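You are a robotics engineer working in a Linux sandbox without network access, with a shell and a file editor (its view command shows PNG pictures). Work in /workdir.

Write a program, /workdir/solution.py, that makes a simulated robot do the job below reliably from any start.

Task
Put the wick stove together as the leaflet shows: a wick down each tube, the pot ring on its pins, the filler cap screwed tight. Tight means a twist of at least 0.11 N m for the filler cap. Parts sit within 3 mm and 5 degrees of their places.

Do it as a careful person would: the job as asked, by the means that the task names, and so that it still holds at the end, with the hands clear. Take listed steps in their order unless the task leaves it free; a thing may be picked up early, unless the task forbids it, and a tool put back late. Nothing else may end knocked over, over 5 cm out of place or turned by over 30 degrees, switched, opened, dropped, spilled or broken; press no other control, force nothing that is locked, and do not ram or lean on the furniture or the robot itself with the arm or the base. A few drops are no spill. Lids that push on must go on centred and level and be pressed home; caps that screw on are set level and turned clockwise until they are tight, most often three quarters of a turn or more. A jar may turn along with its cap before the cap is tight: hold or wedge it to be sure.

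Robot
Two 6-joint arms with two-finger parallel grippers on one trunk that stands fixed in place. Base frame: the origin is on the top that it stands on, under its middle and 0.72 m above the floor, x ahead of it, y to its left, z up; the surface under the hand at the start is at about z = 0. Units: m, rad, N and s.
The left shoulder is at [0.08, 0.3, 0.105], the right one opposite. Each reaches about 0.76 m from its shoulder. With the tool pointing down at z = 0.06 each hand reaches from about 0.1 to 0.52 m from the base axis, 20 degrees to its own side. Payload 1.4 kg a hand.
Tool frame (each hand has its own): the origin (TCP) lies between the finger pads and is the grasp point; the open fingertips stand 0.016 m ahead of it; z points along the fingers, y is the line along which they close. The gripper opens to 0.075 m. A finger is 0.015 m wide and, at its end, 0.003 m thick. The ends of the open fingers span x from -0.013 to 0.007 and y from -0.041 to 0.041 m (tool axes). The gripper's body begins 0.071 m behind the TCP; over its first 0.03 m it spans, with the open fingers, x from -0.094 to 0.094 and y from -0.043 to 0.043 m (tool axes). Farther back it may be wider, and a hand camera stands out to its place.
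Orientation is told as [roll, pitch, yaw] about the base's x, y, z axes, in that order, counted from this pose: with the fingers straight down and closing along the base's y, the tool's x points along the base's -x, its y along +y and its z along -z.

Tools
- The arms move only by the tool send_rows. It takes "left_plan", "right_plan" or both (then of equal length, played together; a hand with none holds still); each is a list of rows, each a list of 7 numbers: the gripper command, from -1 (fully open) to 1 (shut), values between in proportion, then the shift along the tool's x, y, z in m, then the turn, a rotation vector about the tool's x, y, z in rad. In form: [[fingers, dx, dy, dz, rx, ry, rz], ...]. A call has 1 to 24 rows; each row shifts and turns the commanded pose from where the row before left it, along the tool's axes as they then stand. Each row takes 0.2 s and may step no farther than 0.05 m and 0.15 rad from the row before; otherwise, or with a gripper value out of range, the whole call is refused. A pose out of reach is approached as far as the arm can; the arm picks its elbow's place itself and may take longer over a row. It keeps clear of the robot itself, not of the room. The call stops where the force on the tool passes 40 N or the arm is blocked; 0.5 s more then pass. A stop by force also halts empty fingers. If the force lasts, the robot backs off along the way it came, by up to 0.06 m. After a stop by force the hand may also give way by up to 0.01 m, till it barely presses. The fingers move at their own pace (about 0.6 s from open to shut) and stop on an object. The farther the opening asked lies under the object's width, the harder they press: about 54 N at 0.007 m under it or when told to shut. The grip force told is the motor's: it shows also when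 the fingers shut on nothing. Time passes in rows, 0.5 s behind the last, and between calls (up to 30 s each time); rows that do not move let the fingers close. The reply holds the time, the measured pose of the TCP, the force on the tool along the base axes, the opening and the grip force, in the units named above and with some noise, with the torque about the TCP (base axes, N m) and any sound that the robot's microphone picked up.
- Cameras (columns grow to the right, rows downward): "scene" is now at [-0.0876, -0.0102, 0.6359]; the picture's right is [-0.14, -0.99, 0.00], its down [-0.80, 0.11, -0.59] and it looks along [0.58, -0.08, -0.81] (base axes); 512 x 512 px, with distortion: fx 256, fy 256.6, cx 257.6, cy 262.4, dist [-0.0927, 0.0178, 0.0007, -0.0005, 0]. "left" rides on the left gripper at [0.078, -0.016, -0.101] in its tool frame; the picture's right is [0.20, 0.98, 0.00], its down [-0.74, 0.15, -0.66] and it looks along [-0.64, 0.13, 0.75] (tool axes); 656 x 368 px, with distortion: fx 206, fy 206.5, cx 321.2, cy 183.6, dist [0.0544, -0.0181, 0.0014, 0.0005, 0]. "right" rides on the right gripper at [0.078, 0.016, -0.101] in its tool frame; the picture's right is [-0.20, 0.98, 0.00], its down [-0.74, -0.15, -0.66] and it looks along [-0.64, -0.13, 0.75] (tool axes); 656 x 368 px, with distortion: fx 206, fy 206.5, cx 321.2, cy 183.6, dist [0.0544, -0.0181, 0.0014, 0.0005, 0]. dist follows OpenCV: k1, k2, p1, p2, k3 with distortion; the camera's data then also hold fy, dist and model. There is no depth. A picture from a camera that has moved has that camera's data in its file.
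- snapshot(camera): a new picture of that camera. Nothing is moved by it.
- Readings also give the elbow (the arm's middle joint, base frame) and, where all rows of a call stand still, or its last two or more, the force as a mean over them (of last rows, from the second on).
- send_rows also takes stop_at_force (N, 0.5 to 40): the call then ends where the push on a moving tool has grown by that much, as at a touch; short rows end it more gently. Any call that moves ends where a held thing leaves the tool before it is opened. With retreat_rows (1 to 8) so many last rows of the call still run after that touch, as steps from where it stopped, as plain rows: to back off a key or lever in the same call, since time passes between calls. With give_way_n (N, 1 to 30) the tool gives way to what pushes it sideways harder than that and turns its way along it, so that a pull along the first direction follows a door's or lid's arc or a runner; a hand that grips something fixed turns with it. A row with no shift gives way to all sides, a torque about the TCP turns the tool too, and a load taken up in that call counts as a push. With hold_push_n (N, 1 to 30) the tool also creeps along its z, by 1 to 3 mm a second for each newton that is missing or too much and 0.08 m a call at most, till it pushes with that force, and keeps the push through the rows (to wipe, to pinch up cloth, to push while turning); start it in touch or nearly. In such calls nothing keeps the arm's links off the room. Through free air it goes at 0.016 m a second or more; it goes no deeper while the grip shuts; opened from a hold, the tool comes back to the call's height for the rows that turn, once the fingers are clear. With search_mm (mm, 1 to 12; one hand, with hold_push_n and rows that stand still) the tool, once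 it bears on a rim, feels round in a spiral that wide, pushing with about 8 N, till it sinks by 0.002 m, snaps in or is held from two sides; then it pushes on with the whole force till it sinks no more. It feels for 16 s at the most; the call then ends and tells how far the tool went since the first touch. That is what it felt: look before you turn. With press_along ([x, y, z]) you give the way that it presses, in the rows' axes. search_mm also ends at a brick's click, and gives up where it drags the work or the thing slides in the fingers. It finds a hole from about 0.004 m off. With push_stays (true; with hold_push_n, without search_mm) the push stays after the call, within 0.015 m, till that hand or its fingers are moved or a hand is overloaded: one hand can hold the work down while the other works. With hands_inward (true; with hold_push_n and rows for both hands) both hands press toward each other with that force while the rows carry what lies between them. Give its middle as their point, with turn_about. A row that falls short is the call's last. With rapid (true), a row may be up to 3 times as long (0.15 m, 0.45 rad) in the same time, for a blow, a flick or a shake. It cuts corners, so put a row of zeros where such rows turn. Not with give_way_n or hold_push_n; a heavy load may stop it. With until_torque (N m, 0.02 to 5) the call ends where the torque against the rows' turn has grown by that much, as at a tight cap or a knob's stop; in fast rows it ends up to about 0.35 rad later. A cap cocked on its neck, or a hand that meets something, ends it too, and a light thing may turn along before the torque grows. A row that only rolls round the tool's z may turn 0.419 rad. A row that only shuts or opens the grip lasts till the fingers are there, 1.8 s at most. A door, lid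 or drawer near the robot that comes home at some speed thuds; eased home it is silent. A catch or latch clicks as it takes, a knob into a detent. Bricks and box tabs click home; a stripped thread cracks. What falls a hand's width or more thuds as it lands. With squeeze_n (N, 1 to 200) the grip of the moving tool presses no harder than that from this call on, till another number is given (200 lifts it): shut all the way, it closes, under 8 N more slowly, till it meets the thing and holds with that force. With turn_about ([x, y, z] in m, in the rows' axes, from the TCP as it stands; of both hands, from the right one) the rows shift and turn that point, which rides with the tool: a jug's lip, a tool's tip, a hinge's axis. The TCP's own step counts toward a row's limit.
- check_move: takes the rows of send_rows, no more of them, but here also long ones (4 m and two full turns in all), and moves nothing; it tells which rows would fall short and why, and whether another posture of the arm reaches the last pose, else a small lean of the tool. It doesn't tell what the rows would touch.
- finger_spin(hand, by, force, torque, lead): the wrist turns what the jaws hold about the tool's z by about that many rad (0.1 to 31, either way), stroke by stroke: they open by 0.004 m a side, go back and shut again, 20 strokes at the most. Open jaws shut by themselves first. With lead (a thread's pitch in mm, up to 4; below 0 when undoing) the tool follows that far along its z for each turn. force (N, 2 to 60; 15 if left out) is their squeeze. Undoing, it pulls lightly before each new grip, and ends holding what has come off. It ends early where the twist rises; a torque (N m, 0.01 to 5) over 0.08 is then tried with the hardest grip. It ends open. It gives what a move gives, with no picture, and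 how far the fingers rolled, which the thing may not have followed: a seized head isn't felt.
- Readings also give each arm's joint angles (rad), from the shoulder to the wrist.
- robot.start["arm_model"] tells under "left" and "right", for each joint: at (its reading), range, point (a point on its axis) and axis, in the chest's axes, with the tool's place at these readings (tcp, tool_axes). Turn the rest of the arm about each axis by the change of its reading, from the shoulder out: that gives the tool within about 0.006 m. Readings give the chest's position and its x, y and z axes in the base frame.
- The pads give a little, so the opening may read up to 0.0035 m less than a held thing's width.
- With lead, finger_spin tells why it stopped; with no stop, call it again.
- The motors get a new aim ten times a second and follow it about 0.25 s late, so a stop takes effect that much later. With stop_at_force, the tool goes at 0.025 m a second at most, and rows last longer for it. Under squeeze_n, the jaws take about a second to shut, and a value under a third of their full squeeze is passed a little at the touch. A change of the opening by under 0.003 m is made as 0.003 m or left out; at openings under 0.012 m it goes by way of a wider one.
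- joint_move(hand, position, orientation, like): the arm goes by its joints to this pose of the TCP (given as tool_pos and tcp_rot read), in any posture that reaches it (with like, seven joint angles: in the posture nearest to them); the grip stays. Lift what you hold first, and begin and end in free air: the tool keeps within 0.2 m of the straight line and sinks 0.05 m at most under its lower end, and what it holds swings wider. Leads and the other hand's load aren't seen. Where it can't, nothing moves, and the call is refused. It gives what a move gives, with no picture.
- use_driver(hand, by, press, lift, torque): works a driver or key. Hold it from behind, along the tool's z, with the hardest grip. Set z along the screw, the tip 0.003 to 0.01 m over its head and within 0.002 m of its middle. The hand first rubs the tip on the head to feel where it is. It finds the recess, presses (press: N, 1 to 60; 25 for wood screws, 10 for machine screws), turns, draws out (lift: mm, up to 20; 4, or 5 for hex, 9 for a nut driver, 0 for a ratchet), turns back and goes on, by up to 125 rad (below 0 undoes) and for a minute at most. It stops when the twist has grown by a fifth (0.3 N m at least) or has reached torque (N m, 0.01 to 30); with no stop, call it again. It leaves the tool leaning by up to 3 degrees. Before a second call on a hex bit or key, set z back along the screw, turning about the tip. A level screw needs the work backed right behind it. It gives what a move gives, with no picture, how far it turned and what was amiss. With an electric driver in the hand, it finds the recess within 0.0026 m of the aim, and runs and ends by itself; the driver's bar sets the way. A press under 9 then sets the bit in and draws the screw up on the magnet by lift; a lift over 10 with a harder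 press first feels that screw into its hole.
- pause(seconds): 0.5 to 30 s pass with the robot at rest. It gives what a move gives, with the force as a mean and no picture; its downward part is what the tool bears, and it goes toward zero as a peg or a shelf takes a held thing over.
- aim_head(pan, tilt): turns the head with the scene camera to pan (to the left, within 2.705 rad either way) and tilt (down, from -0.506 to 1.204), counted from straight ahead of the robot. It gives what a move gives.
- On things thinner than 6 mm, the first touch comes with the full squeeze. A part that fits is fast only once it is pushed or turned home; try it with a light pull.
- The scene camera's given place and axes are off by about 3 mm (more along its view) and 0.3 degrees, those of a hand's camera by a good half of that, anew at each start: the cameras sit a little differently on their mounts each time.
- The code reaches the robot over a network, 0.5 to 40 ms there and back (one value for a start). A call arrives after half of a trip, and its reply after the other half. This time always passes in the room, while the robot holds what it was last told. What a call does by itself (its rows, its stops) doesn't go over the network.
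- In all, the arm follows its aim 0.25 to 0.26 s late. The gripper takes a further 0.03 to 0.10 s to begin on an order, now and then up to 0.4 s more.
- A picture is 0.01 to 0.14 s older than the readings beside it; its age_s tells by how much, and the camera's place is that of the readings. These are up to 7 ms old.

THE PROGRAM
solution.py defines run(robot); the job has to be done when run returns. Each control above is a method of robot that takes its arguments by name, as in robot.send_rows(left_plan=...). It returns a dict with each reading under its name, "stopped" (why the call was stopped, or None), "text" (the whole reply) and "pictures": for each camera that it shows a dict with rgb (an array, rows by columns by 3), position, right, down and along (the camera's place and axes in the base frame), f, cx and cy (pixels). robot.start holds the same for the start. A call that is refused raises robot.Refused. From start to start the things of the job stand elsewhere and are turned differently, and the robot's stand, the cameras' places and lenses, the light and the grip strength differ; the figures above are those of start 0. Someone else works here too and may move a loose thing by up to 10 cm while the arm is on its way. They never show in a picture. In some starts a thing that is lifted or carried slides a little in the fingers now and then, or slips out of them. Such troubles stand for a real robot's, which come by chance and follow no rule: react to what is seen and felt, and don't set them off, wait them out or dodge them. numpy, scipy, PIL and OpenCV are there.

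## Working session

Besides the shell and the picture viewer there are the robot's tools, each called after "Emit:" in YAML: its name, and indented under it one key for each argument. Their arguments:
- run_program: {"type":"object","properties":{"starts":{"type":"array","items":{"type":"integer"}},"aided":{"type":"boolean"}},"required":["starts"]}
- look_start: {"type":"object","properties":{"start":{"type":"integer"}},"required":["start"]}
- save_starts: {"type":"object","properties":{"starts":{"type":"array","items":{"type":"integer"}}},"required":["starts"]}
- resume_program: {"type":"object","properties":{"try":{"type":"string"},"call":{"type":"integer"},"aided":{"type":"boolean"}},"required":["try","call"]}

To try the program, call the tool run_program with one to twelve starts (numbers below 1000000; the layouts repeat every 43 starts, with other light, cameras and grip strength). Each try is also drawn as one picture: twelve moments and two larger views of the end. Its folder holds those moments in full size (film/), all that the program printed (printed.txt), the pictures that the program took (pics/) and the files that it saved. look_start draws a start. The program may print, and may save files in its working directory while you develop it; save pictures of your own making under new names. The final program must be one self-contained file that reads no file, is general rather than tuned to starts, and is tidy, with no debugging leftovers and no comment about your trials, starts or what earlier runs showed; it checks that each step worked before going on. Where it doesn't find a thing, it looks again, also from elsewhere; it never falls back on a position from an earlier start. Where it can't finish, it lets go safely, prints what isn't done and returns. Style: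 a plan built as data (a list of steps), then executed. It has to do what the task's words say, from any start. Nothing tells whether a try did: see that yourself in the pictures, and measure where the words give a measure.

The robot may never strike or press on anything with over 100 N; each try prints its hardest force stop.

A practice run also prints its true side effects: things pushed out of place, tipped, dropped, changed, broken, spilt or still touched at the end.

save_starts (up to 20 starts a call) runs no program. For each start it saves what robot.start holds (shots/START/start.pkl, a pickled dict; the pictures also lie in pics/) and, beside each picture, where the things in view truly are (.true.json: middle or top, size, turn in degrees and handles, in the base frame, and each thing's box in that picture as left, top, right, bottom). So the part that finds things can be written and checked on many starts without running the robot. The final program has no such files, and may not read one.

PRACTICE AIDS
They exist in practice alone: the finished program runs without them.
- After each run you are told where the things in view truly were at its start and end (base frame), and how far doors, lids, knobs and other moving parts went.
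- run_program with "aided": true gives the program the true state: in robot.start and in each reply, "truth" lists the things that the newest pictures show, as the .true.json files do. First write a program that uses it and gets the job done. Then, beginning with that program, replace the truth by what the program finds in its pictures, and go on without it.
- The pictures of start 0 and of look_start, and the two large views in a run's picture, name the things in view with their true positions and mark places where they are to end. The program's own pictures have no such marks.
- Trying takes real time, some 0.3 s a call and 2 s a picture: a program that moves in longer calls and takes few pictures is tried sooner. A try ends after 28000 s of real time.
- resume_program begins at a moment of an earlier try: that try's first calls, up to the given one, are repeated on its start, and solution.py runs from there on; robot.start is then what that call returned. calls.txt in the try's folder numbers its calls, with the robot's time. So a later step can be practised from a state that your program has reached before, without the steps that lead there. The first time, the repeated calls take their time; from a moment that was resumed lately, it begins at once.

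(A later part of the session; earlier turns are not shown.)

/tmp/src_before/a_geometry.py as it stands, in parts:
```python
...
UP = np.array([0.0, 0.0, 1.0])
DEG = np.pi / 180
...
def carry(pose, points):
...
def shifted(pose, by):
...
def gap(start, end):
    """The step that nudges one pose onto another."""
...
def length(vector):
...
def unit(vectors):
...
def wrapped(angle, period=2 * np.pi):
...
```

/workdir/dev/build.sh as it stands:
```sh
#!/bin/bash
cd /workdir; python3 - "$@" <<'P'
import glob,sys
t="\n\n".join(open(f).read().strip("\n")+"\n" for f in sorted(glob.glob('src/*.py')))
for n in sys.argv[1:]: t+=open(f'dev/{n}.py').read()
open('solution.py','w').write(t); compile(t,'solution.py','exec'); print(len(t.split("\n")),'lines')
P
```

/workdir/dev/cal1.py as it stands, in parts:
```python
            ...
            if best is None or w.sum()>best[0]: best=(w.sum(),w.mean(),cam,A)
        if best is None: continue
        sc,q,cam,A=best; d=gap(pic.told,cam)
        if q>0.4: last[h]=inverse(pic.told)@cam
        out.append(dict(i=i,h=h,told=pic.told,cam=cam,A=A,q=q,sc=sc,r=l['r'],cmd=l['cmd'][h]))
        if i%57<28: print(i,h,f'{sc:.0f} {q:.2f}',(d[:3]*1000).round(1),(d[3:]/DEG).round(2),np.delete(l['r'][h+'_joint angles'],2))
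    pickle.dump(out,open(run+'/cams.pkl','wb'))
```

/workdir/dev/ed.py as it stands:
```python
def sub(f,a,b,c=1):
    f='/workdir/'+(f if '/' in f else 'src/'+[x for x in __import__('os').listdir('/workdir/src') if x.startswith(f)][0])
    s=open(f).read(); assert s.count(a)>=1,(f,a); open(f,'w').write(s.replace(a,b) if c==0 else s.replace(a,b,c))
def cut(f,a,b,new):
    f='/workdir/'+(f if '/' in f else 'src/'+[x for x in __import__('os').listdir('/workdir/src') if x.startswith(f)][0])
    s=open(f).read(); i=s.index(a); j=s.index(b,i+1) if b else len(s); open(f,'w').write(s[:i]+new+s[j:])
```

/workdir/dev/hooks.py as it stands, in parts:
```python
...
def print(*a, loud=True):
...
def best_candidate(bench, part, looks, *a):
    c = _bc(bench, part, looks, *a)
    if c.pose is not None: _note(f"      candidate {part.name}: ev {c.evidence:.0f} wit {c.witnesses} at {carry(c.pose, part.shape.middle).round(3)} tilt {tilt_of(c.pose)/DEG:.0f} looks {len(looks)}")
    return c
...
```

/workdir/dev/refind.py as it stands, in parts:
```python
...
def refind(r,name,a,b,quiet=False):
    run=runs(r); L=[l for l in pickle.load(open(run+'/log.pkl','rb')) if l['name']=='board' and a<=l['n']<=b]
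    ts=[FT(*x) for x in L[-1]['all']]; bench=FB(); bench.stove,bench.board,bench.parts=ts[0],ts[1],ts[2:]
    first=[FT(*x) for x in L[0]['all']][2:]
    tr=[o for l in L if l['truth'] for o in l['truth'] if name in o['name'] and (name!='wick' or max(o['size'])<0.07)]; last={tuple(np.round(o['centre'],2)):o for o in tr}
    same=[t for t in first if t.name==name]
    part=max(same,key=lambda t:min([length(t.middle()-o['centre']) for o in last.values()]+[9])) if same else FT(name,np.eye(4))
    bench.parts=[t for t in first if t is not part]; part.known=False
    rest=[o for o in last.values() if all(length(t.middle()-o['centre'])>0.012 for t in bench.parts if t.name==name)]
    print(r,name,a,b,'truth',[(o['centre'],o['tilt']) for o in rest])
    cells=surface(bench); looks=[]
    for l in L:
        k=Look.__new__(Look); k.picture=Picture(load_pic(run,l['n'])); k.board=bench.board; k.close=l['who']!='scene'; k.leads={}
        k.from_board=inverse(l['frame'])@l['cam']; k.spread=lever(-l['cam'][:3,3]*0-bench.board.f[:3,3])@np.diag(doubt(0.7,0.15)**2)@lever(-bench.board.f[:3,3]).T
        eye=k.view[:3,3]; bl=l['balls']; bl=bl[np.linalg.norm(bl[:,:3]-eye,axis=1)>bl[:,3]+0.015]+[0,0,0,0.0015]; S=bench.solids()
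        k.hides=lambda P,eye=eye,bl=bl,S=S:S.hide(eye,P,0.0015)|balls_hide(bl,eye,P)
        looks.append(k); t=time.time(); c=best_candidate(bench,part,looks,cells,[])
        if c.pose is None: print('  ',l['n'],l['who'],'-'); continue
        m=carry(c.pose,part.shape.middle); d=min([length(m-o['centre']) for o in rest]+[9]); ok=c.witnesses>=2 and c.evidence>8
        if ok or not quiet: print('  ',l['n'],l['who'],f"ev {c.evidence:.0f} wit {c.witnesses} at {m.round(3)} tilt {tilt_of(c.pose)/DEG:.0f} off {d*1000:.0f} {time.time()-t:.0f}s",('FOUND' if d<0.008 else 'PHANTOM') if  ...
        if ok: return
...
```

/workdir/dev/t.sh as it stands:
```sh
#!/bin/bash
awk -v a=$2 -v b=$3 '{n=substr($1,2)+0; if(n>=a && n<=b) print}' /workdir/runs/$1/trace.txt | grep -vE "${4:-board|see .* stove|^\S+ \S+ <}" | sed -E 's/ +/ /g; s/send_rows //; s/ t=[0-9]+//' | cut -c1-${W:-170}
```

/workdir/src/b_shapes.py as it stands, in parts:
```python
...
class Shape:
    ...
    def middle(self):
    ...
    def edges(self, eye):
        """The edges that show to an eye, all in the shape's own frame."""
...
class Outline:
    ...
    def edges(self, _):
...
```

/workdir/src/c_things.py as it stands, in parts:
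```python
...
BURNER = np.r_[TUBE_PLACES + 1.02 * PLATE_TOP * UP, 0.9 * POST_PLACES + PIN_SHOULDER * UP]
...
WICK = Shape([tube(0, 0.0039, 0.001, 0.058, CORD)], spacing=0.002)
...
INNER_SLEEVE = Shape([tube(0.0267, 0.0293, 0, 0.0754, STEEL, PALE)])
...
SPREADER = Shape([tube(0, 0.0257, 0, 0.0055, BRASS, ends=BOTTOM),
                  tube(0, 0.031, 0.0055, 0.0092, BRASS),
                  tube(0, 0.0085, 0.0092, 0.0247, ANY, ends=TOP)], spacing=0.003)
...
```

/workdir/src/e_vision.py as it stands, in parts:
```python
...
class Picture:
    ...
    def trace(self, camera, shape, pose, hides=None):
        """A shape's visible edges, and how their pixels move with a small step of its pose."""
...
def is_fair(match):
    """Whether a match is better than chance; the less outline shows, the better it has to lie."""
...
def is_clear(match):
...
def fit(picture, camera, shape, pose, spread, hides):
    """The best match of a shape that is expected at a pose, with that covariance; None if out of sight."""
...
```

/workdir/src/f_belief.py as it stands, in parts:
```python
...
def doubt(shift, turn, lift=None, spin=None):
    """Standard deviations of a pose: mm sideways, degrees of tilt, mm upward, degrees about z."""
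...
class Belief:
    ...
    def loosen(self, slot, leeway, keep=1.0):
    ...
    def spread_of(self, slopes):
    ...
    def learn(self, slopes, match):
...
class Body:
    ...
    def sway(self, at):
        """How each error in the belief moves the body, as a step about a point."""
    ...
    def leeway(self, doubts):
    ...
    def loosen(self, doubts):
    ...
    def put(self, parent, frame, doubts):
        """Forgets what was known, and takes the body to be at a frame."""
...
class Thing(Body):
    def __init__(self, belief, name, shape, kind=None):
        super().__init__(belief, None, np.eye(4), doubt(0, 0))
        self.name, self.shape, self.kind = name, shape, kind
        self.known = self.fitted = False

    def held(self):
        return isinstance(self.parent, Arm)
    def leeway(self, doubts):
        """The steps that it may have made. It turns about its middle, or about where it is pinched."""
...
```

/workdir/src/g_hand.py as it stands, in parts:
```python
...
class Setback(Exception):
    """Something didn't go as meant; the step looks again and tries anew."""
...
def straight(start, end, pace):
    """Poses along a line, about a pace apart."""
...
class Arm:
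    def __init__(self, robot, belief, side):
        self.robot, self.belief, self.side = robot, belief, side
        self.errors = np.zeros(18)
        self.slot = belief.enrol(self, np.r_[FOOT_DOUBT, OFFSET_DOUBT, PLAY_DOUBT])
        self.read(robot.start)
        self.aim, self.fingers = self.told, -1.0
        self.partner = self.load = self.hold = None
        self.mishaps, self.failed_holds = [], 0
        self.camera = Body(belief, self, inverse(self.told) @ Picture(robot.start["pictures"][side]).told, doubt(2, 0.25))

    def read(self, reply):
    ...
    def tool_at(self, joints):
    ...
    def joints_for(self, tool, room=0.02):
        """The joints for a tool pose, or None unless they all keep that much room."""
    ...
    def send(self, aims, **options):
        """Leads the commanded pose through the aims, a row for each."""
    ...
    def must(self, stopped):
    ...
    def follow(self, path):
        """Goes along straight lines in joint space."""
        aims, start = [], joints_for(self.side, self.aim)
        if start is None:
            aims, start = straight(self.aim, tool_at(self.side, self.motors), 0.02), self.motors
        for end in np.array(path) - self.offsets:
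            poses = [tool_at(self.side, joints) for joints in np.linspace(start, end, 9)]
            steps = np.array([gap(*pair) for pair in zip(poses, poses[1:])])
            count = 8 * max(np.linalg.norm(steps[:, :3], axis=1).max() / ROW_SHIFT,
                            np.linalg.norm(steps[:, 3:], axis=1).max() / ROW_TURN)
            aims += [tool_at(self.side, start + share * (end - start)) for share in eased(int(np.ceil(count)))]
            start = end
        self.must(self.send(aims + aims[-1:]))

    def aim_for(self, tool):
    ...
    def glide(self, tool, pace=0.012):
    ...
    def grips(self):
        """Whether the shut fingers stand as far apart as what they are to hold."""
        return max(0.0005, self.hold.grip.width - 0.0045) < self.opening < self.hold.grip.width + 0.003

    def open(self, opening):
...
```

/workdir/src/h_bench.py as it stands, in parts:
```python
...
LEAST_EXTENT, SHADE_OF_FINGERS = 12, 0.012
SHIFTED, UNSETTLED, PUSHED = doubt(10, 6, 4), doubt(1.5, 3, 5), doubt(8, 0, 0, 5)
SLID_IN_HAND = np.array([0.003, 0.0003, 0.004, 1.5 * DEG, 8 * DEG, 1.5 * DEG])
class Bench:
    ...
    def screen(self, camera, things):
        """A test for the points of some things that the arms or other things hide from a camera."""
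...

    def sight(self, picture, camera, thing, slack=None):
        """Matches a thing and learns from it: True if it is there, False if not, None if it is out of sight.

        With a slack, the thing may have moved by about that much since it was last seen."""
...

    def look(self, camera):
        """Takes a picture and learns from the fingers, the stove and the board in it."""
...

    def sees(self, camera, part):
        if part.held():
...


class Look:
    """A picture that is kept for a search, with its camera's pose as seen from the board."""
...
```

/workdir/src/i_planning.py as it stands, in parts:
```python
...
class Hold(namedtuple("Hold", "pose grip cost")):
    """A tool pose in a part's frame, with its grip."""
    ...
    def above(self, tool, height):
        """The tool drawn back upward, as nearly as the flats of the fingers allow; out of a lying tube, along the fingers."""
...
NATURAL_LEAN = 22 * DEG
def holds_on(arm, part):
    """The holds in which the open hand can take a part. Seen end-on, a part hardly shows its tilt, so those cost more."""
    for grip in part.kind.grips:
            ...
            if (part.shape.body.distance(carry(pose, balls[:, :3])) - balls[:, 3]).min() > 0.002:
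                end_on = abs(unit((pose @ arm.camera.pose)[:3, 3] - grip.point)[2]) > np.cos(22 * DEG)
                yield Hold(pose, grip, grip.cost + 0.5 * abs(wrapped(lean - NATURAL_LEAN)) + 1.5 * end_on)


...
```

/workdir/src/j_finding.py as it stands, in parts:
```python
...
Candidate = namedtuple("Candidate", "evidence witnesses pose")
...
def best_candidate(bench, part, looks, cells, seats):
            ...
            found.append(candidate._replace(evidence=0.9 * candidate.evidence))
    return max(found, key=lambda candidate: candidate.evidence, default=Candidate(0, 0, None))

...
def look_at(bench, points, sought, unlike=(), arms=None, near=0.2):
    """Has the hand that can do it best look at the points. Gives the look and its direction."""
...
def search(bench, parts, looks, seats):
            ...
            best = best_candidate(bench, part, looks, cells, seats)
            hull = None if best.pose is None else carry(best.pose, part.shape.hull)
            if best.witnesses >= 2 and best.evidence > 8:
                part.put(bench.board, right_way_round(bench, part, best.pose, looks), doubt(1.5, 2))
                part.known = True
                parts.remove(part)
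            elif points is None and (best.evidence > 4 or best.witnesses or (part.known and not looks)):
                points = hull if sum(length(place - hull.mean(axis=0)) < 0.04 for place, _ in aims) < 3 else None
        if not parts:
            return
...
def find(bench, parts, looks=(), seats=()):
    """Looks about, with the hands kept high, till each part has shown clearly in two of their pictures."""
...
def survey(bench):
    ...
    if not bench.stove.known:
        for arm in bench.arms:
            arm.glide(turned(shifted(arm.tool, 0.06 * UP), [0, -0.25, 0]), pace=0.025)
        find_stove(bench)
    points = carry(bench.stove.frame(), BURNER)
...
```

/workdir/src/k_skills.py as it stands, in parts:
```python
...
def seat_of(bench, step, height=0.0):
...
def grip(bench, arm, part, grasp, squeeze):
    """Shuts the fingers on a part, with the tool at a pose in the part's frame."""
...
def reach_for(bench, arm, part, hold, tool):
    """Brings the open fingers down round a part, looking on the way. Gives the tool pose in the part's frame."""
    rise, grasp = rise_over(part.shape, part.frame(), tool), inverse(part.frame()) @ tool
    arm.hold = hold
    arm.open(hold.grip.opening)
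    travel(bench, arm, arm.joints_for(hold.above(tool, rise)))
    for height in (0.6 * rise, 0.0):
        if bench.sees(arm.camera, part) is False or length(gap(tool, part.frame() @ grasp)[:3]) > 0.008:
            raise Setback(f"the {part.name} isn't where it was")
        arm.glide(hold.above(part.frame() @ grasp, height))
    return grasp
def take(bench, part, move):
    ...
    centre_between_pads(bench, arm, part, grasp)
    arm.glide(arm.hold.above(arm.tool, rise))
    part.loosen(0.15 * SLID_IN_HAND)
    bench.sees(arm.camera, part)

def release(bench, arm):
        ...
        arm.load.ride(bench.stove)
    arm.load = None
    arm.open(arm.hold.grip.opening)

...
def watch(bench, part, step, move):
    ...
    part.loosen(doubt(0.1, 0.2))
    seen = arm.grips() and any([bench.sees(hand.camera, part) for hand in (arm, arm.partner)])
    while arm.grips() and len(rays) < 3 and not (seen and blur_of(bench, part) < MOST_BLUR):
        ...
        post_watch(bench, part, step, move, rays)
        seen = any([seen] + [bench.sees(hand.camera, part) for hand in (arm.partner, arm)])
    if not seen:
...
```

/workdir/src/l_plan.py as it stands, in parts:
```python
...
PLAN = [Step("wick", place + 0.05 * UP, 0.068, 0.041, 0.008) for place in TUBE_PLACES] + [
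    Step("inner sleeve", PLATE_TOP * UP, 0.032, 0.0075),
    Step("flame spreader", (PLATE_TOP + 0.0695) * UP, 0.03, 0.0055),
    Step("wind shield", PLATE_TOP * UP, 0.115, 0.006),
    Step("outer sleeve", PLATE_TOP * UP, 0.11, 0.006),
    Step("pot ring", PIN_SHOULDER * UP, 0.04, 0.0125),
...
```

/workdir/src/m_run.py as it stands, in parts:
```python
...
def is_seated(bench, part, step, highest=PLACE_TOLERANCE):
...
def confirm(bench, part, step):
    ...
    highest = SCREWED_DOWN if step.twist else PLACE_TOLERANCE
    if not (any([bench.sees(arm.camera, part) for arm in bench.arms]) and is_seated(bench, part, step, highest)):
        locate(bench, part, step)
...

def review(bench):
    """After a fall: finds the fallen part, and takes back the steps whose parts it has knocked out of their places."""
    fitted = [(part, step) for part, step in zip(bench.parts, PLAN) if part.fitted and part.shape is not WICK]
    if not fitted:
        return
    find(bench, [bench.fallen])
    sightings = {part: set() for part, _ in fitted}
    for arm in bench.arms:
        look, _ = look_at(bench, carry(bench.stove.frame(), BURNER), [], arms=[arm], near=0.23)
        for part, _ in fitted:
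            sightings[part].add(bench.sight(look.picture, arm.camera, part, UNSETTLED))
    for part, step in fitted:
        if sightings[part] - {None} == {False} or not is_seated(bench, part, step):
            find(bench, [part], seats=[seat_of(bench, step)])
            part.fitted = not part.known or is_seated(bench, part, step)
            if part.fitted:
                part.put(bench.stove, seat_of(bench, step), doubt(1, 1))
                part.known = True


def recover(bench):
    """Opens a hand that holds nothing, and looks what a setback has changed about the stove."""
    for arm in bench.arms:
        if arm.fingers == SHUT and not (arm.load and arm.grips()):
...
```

```bash
cd /workdir/dev && RAW=1 C=4 O=330 S=170 python3 ov.py 026_start107 inner 695 696 698 699 839 864
```

```text
(no output)
```

View /workdir/view/a.png

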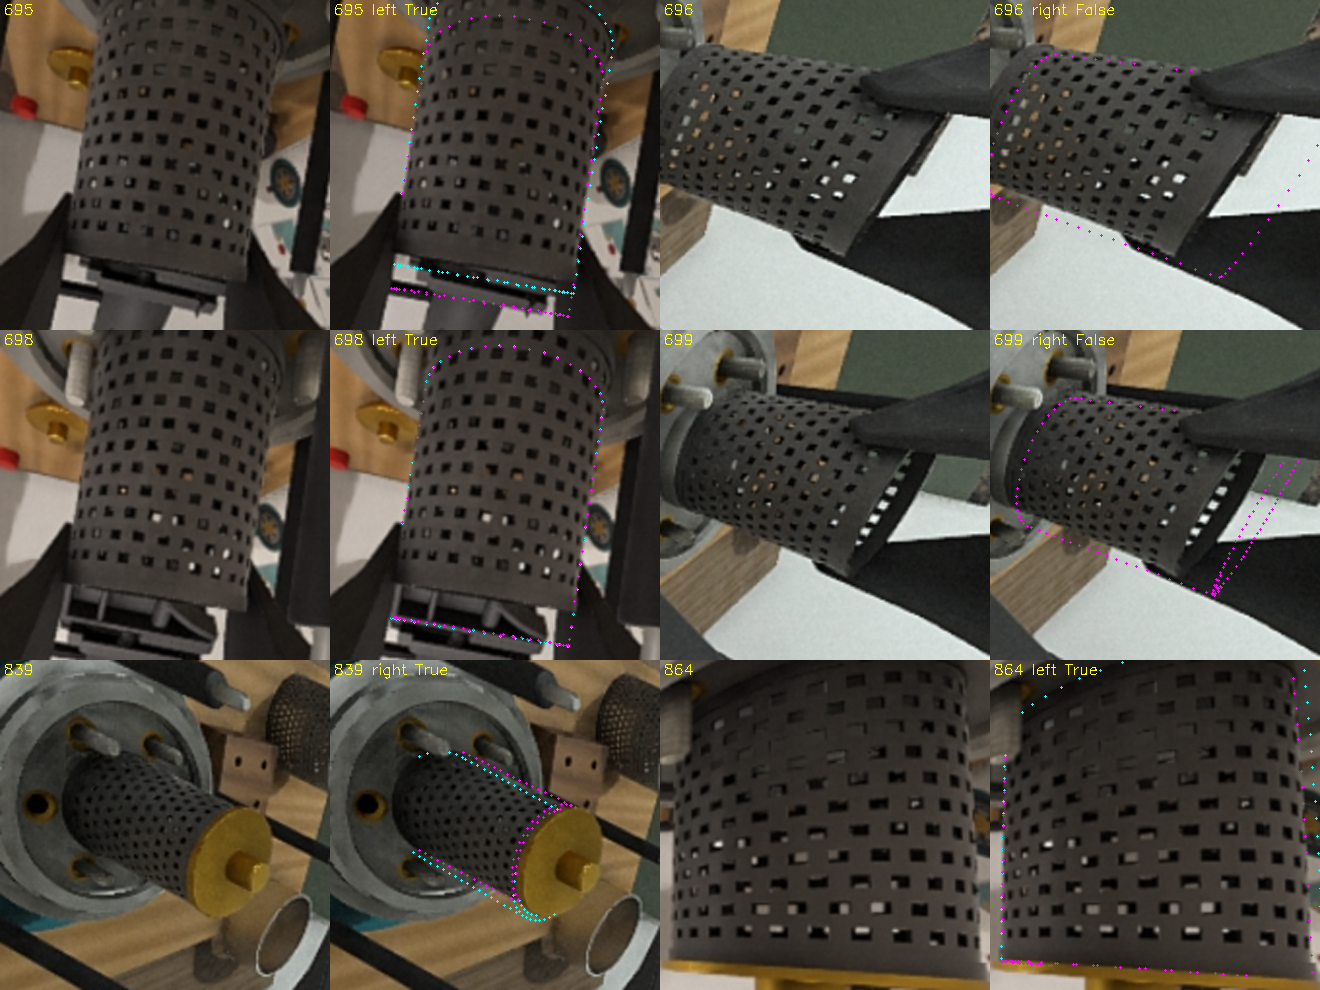

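```bash
cd /workdir && W=180 dev/t.sh 026_start87 752 800 'board|see .* stove|^\S+ \S+ <|post_watch' | head -60; grep -hE 'w=0.00[0-4].* g=[3-6][0-9]' runs/02[3-6]*/trace.txt | grep -oE 'w=0.00[0-9]*' | sort | uniq -c
```

```text
[752] candidate pot ring: ev 153 wit 1 at [ 0.447 -0.075 0.028] tilt 0 looks 1
[753] left rows=17 p=[0.5235 0.0328 0.2153] F=[-2.8, 1.2, -1.0] T=[0.03, -0.01, 0.04] w=0.0184 g=0.0 
[754] candidate pot ring: ev 269 wit 2 at [ 0.446 -0.075 0.028] tilt 0 looks 2
[754] off_seat pot ring: side 205.1 up -179.2 tilt 0.1
[755] left rows=14 p=[0.2307 0.1987 0.3052] F=[1.1, -0.2, 0.9] T=[-0.04, -0.03, -0.04] w=0.0184 g=0.1 
[755] move pot ring right cost 3.4 lean 0 grip (-0.04, 0, 0.015) from [ 0.446 -0.075 0.028] tilt 0
[755] > take pot ring 
[756] right rows=2 p=[ 0.4411 -0.1709 0.1776] F=[-0.2, 0.6, -0.7] T=[0.03, -0.02, 0.03] w=0.02 g=0.0 
[757] right rows=12 p=[ 0.4043 -0.0916 0.0917] F=[-0.5, -1.0, 0.4] T=[-0.05, 0.02, -0.01] w=0.02 g=0.0 
[758] see right pot ring: True 0.73/315 0.73/315 moved 1.9mm 0.2deg | err [ -8.4 -11.5 0.5] tilt 0/0 z [0.015, 0.039]
[759] right rows=4 p=[ 0.4023 -0.0918 0.0714] F=[0.2, -0.1, 0.1] T=[-0.03, 0.01, 0.02] w=0.02 g=0.1 
[760] see right pot ring: True 0.73/321 0.73/321 moved 0.4mm 0.0deg | err [ -8.3 -11.2 0.4] tilt 0/0 z [0.015, 0.039]
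[761] right rows=5 p=[ 0.4019 -0.0894 0.0432] F=[-0.2, 1.1, 0.2] T=[-0.02, 0.02, 0.01] w=0.02 g=0.1 
[762] right rows=4 p=[ 0.4017 -0.0897 0.0425] F=[-0.3, 0.1, 0.4] T=[-0.13, 0.04, 0.0] w=0.0057 g=59.8 {'squeeze_n': 50} 
[763] right rows=7 p=[ 0.3876 -0.1004 0.0623] F=[0.3, 0.0, -5.5] T=[-0.07, 0.11, 0.0] w=0.0057 g=60.2 
[764] see right pot ring: True 0.66/271 0.66/271 moved 0.3mm 1.2deg | err [ -8.3 -11.2 2. ] tilt 5/5 z [0.019, 0.065]
[764] > set_down pot ring pot ring 
[765] right rows=3 p=[ 0.3866 -0.1003 0.077 ] F=[0.1, 0.8, -4.0] T=[-0.03, 0.11, -0.02] w=0.0057 g=59.8 
[766] right rows=18 p=[0.2775 0.0545 0.2445] F=[1.0, 4.6, -0.2] T=[-0.16, 0.08, -0.18] w=0.0057 g=59.8 
[767] see right pot ring: True 0.66/265 0.69/265 moved 3.1mm 3.8deg | err [ -7.2 -12.3 2.9] tilt 8/8 z [0.19, 0.25]
[768] see left pot ring: True 0.67/240 moved 1.0mm 0.1deg | err [ -7.7 -12.7 2.9] tilt 8/8 z [0.19, 0.25]
[769] right rows=6 p=[0.2694 0.0544 0.2362] F=[0.3, -1.8, -2.0] T=[-0.07, 0.13, -0.09] w=0.0057 g=59.6 
[770] see right pot ring: True 0.71/264 0.71/264 moved 0.0mm 0.1deg | err [ -7.8 -12.8 2. ] tilt 4/4 z [0.194, 0.234]
[771] see left pot ring: True 0.61/239 moved 0.2mm 0.1deg | err [ -7.7 -12.8 1.9] tilt 4/4 z [0.194, 0.234]
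[772] right rows=4 p=[0.2694 0.0545 0.237 ] F=[-1.9, -4.5, -2.4] T=[-0.09, 0.15, -0.14] w=0.0057 g=60.2 
[773] see right pot ring: True 0.70/264 0.70/264 moved 0.1mm 0.2deg | err [ -7.5 -12.5 2.1] tilt 3/3 z [0.197, 0.234]
[774] see left pot ring: True 0.63/239 moved 0.2mm 0.1deg | err [ -7.6 -12.6 2.1] tilt 3/3 z [0.197, 0.234]
[774] off_seat pot ring: side 12.4 up 9.6 tilt 3.1
[775] right rows=4 p=[0.2698 0.0547 0.2372] F=[-2.0, -7.0, -2.0] T=[-0.15, 0.21, -0.12] w=0.0057 g=60.1 
[776] right rows=3 p=[0.2701 0.0565 0.2377] F=[-5.4, -10.1, -2.8] T=[-0.2, 0.1, -0.17] w=0.0057 g=59.9 
[777] right rows=3 p=[0.2702 0.0544 0.2385] F=[-0.8, -1.1, 0.7] T=[-0.11, 0.14, -0.08] w=0.0057 g=60.2 
[777] setback: something is in the way of the right hand
[777] > recover 
[778] > fit_part pot ring pot ring
[779] see right pot ring: True 0.65/261 0.65/261 moved 0.6mm 0.9deg | err [ -6.6 -12.6 1.3] tilt 3/4 z [0.198, 0.236]
[779] > set_down pot ring pot ring 
[780] right rows=3 p=[0.2702 0.0664 0.2573] F=[-0.6, -1.9, -5.5] T=[-0.21, 0.1, 0.0] w=0.0057 g=60.0 
[781] right rows=5 p=[0.2679 0.0608 0.2459] F=[-0.3, -1.1, -3.4] T=[0.03, 0.12, 0.0] w=0.0057 g=60.4 
[782] see right pot ring: True 0.67/262 0.67/262 moved 0.1mm 0.1deg | err [ -6.4 -13.1 1.7] tilt 4/4 z [0.203, 0.245]
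[783] see left pot ring: True 0.68/245 moved 0.5mm 0.1deg | err [ -6.8 -13.4 1.7] tilt 4/4 z [0.203, 0.245]
[784] right rows=4 p=[0.2743 0.0622 0.241 ] F=[0.8, 1.0, -3.2] T=[-0.05, 0.15, 0.0] w=0.0057 g=59.9 
[785] see right pot ring: True 0.67/261 0.68/261 moved 0.1mm 0.1deg | err [ -7.2 -12.7 1.5] tilt 2/2 z [0.205, 0.236]
[786] see left pot ring: True 0.65/245 moved 0.3mm 0.1deg | err [ -7.4 -12.9 1.5] tilt 2/2 z [0.205, 0.236]
[787] right rows=3 p=[0.2748 0.0627 0.2411] F=[-0.8, 1.8, -2.6] T=[-0.09, 0.15, 0.02] w=0.0057 g=59.8 
[788] see right pot ring: True 0.67/261 0.67/261 moved 0.1mm 0.0deg | err [ -7.4 -13.3 0.9] tilt 0/1 z [0.208, 0.234]
[789] see left pot ring: True 0.68/245 moved 0.2mm 0.0deg | err [ -7.3 -13.4 0.9] tilt 0/1 z [0.208, 0.234]
[789] off_seat pot ring: side 1.1 up 14.7 tilt 0.5
[790] right rows=3 p=[0.2749 0.0627 0.2414] F=[0.2, -0.3, -4.5] T=[-0.09, 0.12, -0.03] w=0.0057 g=60.3 
[791] right rows=3 p=[0.274 0.0633 0.2417] F=[0.4, -0.3, -3.8] T=[-0.01, 0.16, 0.01] w=0.0057 g=59.7 
[792] right rows=3 p=[0.2742 0.0633 0.2427] F=[-0.8, -1.3, -3.7] T=[-0.03, 0.14, 0.02] w=0.0057 g=60.3 
[793] see right pot ring: True 0.68/260 0.68/260 moved 0.1mm 0.0deg | err [ -8.2 -13.1 0.6] tilt 0/0 z [0.21, 0.236]
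[794] see left pot ring: True 0.68/244 moved 0.3mm 0.0deg | err [ -8. -13.3 0.7] tilt 0/0 z [0.21, 0.236]
[794] off_seat pot ring: side 1.2 up 16.6 tilt 0.3
[795] right rows=3 p=[0.2742 0.0639 0.244 ] F=[-0.1, -1.4, -5.1] T=[-0.03, 0.14, 0.05] w=0.0057 g=60.0 
[796] right rows=3 p=[0.2729 0.0642 0.244 ] F=[-0.1, -0.9, -6.3] T=[-0.04, 0.13, 0.04] w=0.0057 g=60.1 
[797] right rows=3 p=[0.2731 0.0642 0.2442] F=[0.0, 0.4, -3.4] T=[-0.08, 0.15, 0.01] w=0.0057 g=60.2 
[798] right rows=3 p=[0.2737 0.0637 0.2413] F=[-0.5, 0.5, -2.9] T=[-0.07, 0.15, 0.01] w=0.0057 g=60.6 
[799] see right pot ring: True 0.68/260 0.68/260 moved 0.0mm 0.0deg | err [ -7.8 -12.6 0.3] tilt 0/0 z [0.209, 0.234]
[800] see left pot ring: True 0.69/244 moved 0.2mm 0.0deg | err [ -7.9 -12.8 0.3] tilt 0/0 z [0.209, 0.234]
[800] off_seat pot ring: side 0.4 up 15.2 tilt 0.4
      8 w=0.0025
      8 w=0.0026
      8 w=0.0027
      8 w=0.0028
     21 w=0.0029
     25 w=0.003
     41 w=0.0031
     46 w=0.0032
     12 w=0.0033
     76 w=0.0034
      3 w=0.0035
     28 w=0.0036
     16 w=0.0037
     18 w=0.0038
      2 w=0.0041
      1 w=0.0042
     14 w=0.0043
     16 w=0.0045
     11 w=0.0046
      3 w=0.0047
      3 w=0.0048
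```

```bash
cd /workdir && for d in runs/02[3-6]*; do awk -v d=$(basename $d) '/> take pot ring/{t=1} t&&/squeeze_n/{p=$0; getline; q=$0; match(p,/p=\[[^]]*\]/); a=substr(p,RSTART,RLENGTH); match(q,/p=\[[^]]*\]/); b=substr(q,RSTART,RLENGTH); t=0} /> set_down pot ring/{s=1} s&&/see .* pot ring: True/{match($0,/tilt.*/); print d, a, b, substr($0,RSTART); s=0}' $d/trace.txt; done; grep -h "move pot ring" runs/02[3-6]*/trace.txt | sed -E 's/ +/ /g' | cut -d' ' -f3-14 | head -30
```

```text
move pot ring right cost 2.7 lean 0 grip (0.04, 0, 0.015)
move pot ring right cost 2.2 lean 0 grip (-0.04, 0, 0.015)
move pot ring right cost 2.2 lean 0 grip (-0.04, 0, 0.015)
move pot ring right cost 2.5 lean 0 grip (-0.04, 0, 0.015)
move pot ring right cost 2.6 lean 0 grip (0.04, 0, 0.015)
move pot ring right cost 2.2 lean 0 grip (-0.04, 0, 0.015)
move pot ring right cost 2.7 lean 0 grip (0.04, 0, 0.015)
move pot ring right cost 2.6 lean 0 grip (0.04, 0, 0.015)
move pot ring right cost 2.7 lean 0 grip (-0.04, 0, 0.015)
move pot ring right cost 2.3 lean 0 grip (-0.04, 0, 0.015)
move pot ring right cost 2.8 lean 0 grip (0.04, 0, 0.015)
move pot ring right cost 2.2 lean 0 grip (-0.04, 0, 0.015)
move pot ring right cost 2.2 lean 0 grip (-0.04, 0, 0.015)
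move pot ring right cost 2.6 lean 0 grip (-0.04, 0, 0.015)
move pot ring right cost 2.7 lean 0 grip (0.04, 0, 0.015)
move pot ring right cost 2.2 lean 0 grip (-0.04, 0, 0.015)
move pot ring right cost 3.4 lean 0 grip (0.04, 0, 0.015)
move pot ring right cost 2.5 lean 0 grip (0.04, 0, 0.015)
move pot ring right cost 2.7 lean 0 grip (-0.04, 0, 0.015)
move pot ring right cost 3.4 lean 0 grip (-0.04, 0, 0.015)
move pot ring right cost 2.3 lean 0 grip (-0.04, 0, 0.015)awk: fatal: cannot open file `runs/024_start3/trace.txt' for reading: No such file or directory
```

```bash
cd /workdir && python3 - <<'E'
import glob,re
for f in sorted(glob.glob('runs/02[3-6]*/trace.txt')):
    L=open(f).read().split('\n')
    for i,l in enumerate(L):
        for name in ('pot ring','outer sleeve','wind shield'):
          if '> take '+name in l and name=='pot ring':
            j=next(k for k in range(i,len(L)) if 'squeeze_n' in L[k])
            z=[float(re.search(r'p=\[(.*?)\]',x).group(1).split()[2]) for x in L[j:j+2]]
            s=next((k for k in range(j,len(L)) if '> set_down' in L[k]),None)
            if s is None: continue
            m=[re.search(r'tilt.*',x).group(0) for x in L[s:s+60] if 'see' in x and name in x and 'tilt' in x][:1]
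            print(f.split('/')[1],name,'lift',round((z[1]-z[0])*1000),m)
E
```

```text
(no output)
```

```bash
cd /workdir && python3 - <<'E'
import glob,re
for f in sorted(glob.glob('runs/02[3-6]*/trace.txt')):
    L=[re.sub(' +',' ',x) for x in open(f).read().split('\n')]
    for i,l in enumerate(L):
        for name in ('pot ring',):
          if re.search('> take +'+name,l):
            j=next(k for k in range(i,len(L)) if 'squeeze_n' in L[k])
            z=[float(re.search(r'p=\[(.*?)\]',x).group(1).split()[2]) for x in L[j:j+2]]
            s=next((k for k in range(j,len(L)) if '> set_down' in L[k]),None)
            if s is None: continue
            m=[re.search(r'tilt.*',x).group(0) for x in L[s:s+60] if 'see' in x and name in x and 'tilt' in x][:1]
            print(f.split('/')[1],name,'lift',round((z[1]-z[0])*1000),m)
E
```

```text
023_start1 pot ring lift 36 ['tilt 5/5 z [0.205, 0.248]']
023_start14 pot ring lift 37 ['tilt 4/4 z [0.216, 0.254]']
023_start16 pot ring lift 35 ['tilt 4/4 z [0.213, 0.253]']
023_start18 pot ring lift 35 ['tilt 4/4 z [0.21, 0.251]']
023_start19 pot ring lift 35 ['tilt 3/3 z [0.213, 0.25]']
023_start27 pot ring lift 34 ['tilt 4/4 z [0.211, 0.252]']
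023_start34 pot ring lift 36 ['tilt 2/2 z [0.213, 0.245]']
023_start36 pot ring lift 39 ['tilt 4/5 z [0.205, 0.249]']
023_start4 pot ring lift 28 ['tilt 5/6 z [0.198, 0.246]']
025_start23 pot ring lift 33 ['tilt 8/8 z [0.205, 0.258]']
025_start47 pot ring lift 34 ['tilt 4/4 z [0.204, 0.247]']
025_start49 pot ring lift 34 ['tilt 4/4 z [0.212, 0.252]']
025_start70 pot ring lift 34 ['tilt 4/4 z [0.213, 0.253]']
025_start77 pot ring lift 27 ['tilt 5/5 z [0.201, 0.246]']
025_start79 pot ring lift 35 ['tilt 4/4 z [0.213, 0.253]']
026_start102 pot ring lift 34 []
026_start102 pot ring lift 24 ['tilt 3/3 z [0.215, 0.252]']
026_start107 pot ring lift 39 ['tilt 4/4 z [0.214, 0.256]']
026_start87 pot ring lift 29 []
026_start87 pot ring lift 20 ['tilt 8/8 z [0.19, 0.25]']
026_start96 pot ring lift 36 ['tilt 4/4 z [0.208, 0.25]']
```

```bash
cd /workdir/dev && cat > /tmp/e.py <<'E'
from ed import *
# sag
sub('g_','''        self.aim, self.fingers = self.told, -1.0
''','''        self.aim, self.fingers, self.sag = self.told, -1.0, 0.0
''')
sub('g_','''        """Goes along straight lines in joint space."""
        aims, start = [], joints_for(self.side, self.aim)
        if start is None:
            aims, start = straight(self.aim, tool_at(self.side, self.motors), 0.02), self.motors
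''','''        """Goes along straight lines in joint space, aiming as much higher as its load makes it sag."""
        begin = shifted(self.aim, -self.sag * UP)
        aims, start = [], joints_for(self.side, begin)
        if start is None:
            aims, start = straight(begin, tool_at(self.side, self.motors), 0.02), self.motors
''')
sub('g_','''            start = end
        self.must(self.send(aims + aims[-1:]))
''','''            start = end
        self.must(self.send([shifted(aim, self.sag * UP) for aim in aims + aims[-1:]]))
''')
sub('g_','max(0.0005, self.hold.grip.width - 0.0045)','max(0.0015, self.hold.grip.width - 0.0045)')
sub('k_','''    arm.glide(arm.hold.above(arm.tool, rise))
    part.loosen(0.15 * SLID_IN_HAND)
''','''    lifted = arm.hold.above(arm.tool, rise)
    arm.glide(lifted)
    arm.sag = np.clip(lifted[2, 3] - arm.tool[2, 3], 0, 0.025)
    part.loosen(0.15 * SLID_IN_HAND)
''')
sub('k_','''    arm.load = None
    arm.open''','''    arm.load, arm.sag = None, 0.0
    arm.open''')
# blind holds
sub('i_','''    """The holds in which the open hand can take a part. Seen end-on, a part hardly shows its tilt, so those cost more."""''',
 '''    """The holds in which the open hand can take a part. They cost more if its camera sees few edges, or sees it end-on."""''')
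sub('i_','''                end_on = abs(unit((pose @ arm.camera.pose)[:3, 3] - grip.point)[2]) > np.cos(22 * DEG)
                yield Hold(pose, grip, grip.cost + 0.5 * abs(wrapped(lean - NATURAL_LEAN)) + 1.5 * end_on)
''','''                eye = (pose @ arm.camera.pose)[:3, 3]
                end_on = abs(unit(eye - grip.point)[2]) > np.cos(22 * DEG)
                blind = len(part.shape.edges(eye - 0.015 * UP).points) < 20
                yield Hold(pose, grip, grip.cost + 0.5 * abs(wrapped(lean - NATURAL_LEAN)) + 1.5 * (end_on or blind))
''')
# search acceptance
sub('j_','''            hull = None if best.pose is None else carry(best.pose, part.shape.hull)
            if best.witnesses >= 2 and best.evidence > 8:
''','''            if best is None:
                continue
            hull = carry(best.pose, part.shape.hull)
            studied = sum(length(place - hull.mean(axis=0)) < 0.04 for place, _ in aims) >= 3
            if (best.witnesses >= 2 and best.evidence > 8) or (studied and best.evidence > 40):
''')
sub('j_','''            elif points is None and (best.evidence > 4 or best.witnesses or (part.known and not looks)):
                points = hull if sum(length(place - hull.mean(axis=0)) < 0.04 for place, _ in aims) < 3 else None
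''','''            elif points is None and not studied and (best.evidence > 4 or best.witnesses or (part.known and not looks)):
                points = hull
''')
sub('j_','default=Candidate(0, 0, None))','default=None)')
# faint parts
sub('f_','''        self.known = self.fitted = False
''','''        self.known = self.fitted = False
        self.missed_at = np.full(3, np.inf)
''')
sub('k_','''    """Brings the open fingers down round a part, looking on the way. Gives the tool pose in the part's frame."""
''','''    """Brings the open fingers down round a part, looking on the way. Gives the tool pose in the part's frame.

    A part that was missed here before, and yet was found here again, is just hard to see from the hand."""
''')
sub('k_','''        if bench.sees(arm.camera, part) is False or length(gap(tool, part.frame() @ grasp)[:3]) > 0.008:
            raise Setback(f"the {part.name} isn't where it was")
''','''        if bench.sees(arm.camera, part) is False and length(part.middle() - part.missed_at) > 0.006:
            part.missed_at = part.middle()
            raise Setback(f"the {part.name} isn't where it was")
        if length(gap(tool, part.frame() @ grasp)[:3]) > 0.008:
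            raise Setback(f"the {part.name} has moved")
''')
# joint sighting
cut('h_','    def sight(self, picture, camera, thing, slack=None):','    def look(self, camera):','''    def match(self, picture, camera, thing, frame, slack=doubt(0, 0)):
        slopes = thing.sway(frame[:3, 3]) - camera.sway(frame[:3, 3])
        own = slopes[:, thing.slot] @ thing.leeway(slack)
        return fit(picture, camera.frame(), thing.shape, frame, self.belief.spread_of(slopes) + own @ own.T,
                   self.screen(camera, [thing]))

    def sight(self, picture, camera, thing, slack=None, other=None):
        """Matches a thing and learns from it: True if it is there, False if not, None if it is out of sight.

        With a slack, it may have moved by about that much, unless another picture and its camera speak against that."""
        frame = thing.frame()
        match = self.match(picture, camera, thing, frame)
        if match is None or match.extent < LEAST_EXTENT:
            return None
        moved = None if slack is None else self.match(picture, camera, thing, frame, slack)
        if is_clear(moved) and moved.score > match.score + 0.08:
            seconds = [self.match(*other, thing, pose, 0.25 * slack) for pose in (moved.pose, frame) if other]
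            gain = seconds[0].evidence - seconds[1].evidence if seconds and all(seconds) else 0.0
            if moved.evidence - match.evidence + gain > 2:
                thing.loosen(slack)
                match = moved
        if not is_fair(match):
            return False
        self.belief.learn(thing.sway(frame[:3, 3]) - camera.sway(frame[:3, 3]), match)
        return True

''')
cut('h_','    def sees(self, camera, part):','class Look:','''    def slack_of(self, part):
        if part.held():
            return SLID_IN_HAND
        return UNSETTLED if part.parent is self.stove or part.shape is WICK else SHIFTED

    def sees(self, camera, part):
        return self.sight(self.look(camera), camera, part, self.slack_of(part))

    def either_sees(self, arm, part):
        """Whether an arm or its partner sees a part. If it seems to one of them to have moved, both have their say."""
        shots = [(self.look(hand.camera), hand.camera) for hand in (arm, arm.partner)]
        return any([self.sight(*shot, part, self.slack_of(part), other) for shot, other in (shots, shots[::-1])])


''')
sub('k_','seen = arm.grips() and any([bench.sees(hand.camera, part) for hand in (arm, arm.partner)])','seen = arm.grips() and bench.either_sees(arm, part)')
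sub('k_','seen = any([seen] + [bench.sees(hand.camera, part) for hand in (arm.partner, arm)])','seen = bench.either_sees(arm.partner, part) or seen')
sub('m_','if not (any([bench.sees(arm.camera, part) for arm in bench.arms]) and is_seated(bench, part, step, highest)):','if not (bench.either_sees(bench.arms[0], part) and is_seated(bench, part, step, highest)):')
cut('m_','def review(bench):','def recover(bench):','''def review(bench):
    """After a fall: finds the fallen part, and takes back the steps whose parts it has knocked out of their places.

    The wicks lie too deep to be knocked out, and a spreader that sits well vouches for the sleeve under it."""
    fitted = [(part, step) for part, step in zip(bench.parts, PLAN) if part.fitted and part.shape is not WICK]
    if not fitted:
        return
    find(bench, [bench.fallen])
    shots = [(look_at(bench, carry(bench.stove.frame(), BURNER), [], arms=[arm], near=0.23)[0].picture, arm.camera)
             for arm in bench.arms]
    for part, step in fitted[::-1]:
        if part.shape is INNER_SLEEVE and any(other.shape is SPREADER and other.fitted for other in bench.parts):
            continue
        sightings = {bench.sight(*shot, part, UNSETTLED, other) for shot, other in (shots, shots[::-1])}
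        if sightings - {None} == {False} or not is_seated(bench, part, step):
            find(bench, [part], seats=[seat_of(bench, step)])
            part.fitted = not part.known or is_seated(bench, part, step)
            if part.fitted:
                part.put(bench.stove, seat_of(bench, step), doubt(1, 1))
                part.known = True


''')
E
PYTHONPATH=. python3 /tmp/e.py; sed -n '/^def review/,/^def recover/p' ../src/m_run.py | head -5
```

```text
def review(bench):
    """After a fall: finds the fallen part, and takes back the steps whose parts it has knocked out of their places.

    The wicks lie too deep to be knocked out, and a spreader that sits well vouches for the sleeve under it."""
    fitted = [(part, step) for part, step in zip(bench.parts, PLAN) if part.fitted and part.shape is not WICK]
```

```bash
cd /workdir/dev && cat > /tmp/e.py <<'E'
from ed import *
sub('m_','''    shots = [(look_at(bench, carry(bench.stove.frame(), BURNER), [], arms=[arm], near=0.23)[0].picture, arm.camera)
             for arm in bench.arms]
''','''    for arm in bench.arms:
        look_at(bench, carry(bench.stove.frame(), BURNER), [], arms=[arm], near=0.23)
''')
sub('m_','''        sightings = {bench.sight(*shot, part, UNSETTLED, other) for shot, other in (shots, shots[::-1])}
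        if sightings - {None} == {False} or not is_seated(bench, part, step):
''','''        if bench.either_sees(part) is False or not is_seated(bench, part, step):
''')
sub('m_','bench.either_sees(bench.arms[0], part)','bench.either_sees(part)')
sub('k_','bench.either_sees(arm, part)','bench.either_sees(part)')
sub('k_','bench.either_sees(arm.partner, part)','bench.either_sees(part)')
cut('h_','    def either_sees(self, arm, part):','class Look:','''    def either_sees(self, part):
        """As sees, with both hands. If the part seems to one of them to have moved, the other has its say."""
        shots = [(self.look(arm.camera), arm.camera) for arm in sorted(self.arms, key=lambda arm: arm is not part.parent)]
        sightings = {self.sight(*shot, part, self.slack_of(part), other) for shot, other in (shots, shots[::-1])}
        return max(sightings - {None}, default=None)


''')
E
PYTHONPATH=. python3 /tmp/e.py; sed -i 's/if c.pose is not None: _note/if c: _note/' hooks.py; sed -i 's/if c.pose is None: print/if c is None: print/' refind.py; cd ..; dev/build.sh hooks; timeout 500 python3 dev/fake.py 3 2>&1 | tail -20
```

```text
2195 lines
3 wick 3.14 left | take lean 30  | set lean 30  1.0s route 2.0s rows 68 
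3 wick 3.11 left | take lean 20  | set lean 20  1.0s route 2.8s rows 64 
3 wick 2.75 left | take lean 30  | set lean 30  1.0s route 2.2s rows 66 
3 wick 3.45 left | take lean 30  | set lean 30  1.0s route 2.6s rows 80 
3 wick 2.98 left | take lean 40  | set lean 40  1.0s route 1.7s rows 77 
3 wick 2.86 left | take lean 40  | set lean 40  0.9s route 1.7s rows 80 
3 inner sleeve 1.63 left | take lean 30  | set lean 30  0.5s route 1.4s rows 67 
3 flame spreader 2.19 right | take lean 30  | set lean 30  0.7s route 1.3s rows 83 
3 wind shield 2.17 left | take lean 40  | set lean 40  0.6s route 1.4s rows 88 
3 outer sleeve 3.32 left | take lean 50  | set lean 50  0.5s route 1.6s rows 98 
3 pot ring 2.32 right | take lean 30  | set lean 30  0.1s route 0.8s rows 88 
   sweeps [('r', 60, np.float64(1.5)), ('r', 70, np.float64(1.5)), ('r', 50, np.float64(1.9)), ('r', 60, np.float64(2.5)), ('r', 70, np.float64(2.5)), ('r', 40, np.float64(2.7)), ('r', 50, np.float64(2.9)), ('r', 40, np.float64(3.7)), ('r', -30, np.float64(4.5)), ('r', -60, np.float64(4.5)), ('r', -20, np.float64(4.9)), ('r', -40, np.float64(5.1))]
3 filler cap 3.77 right | take lean 50  | set lean 50  1.4s route 2.8s rows 92 
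```

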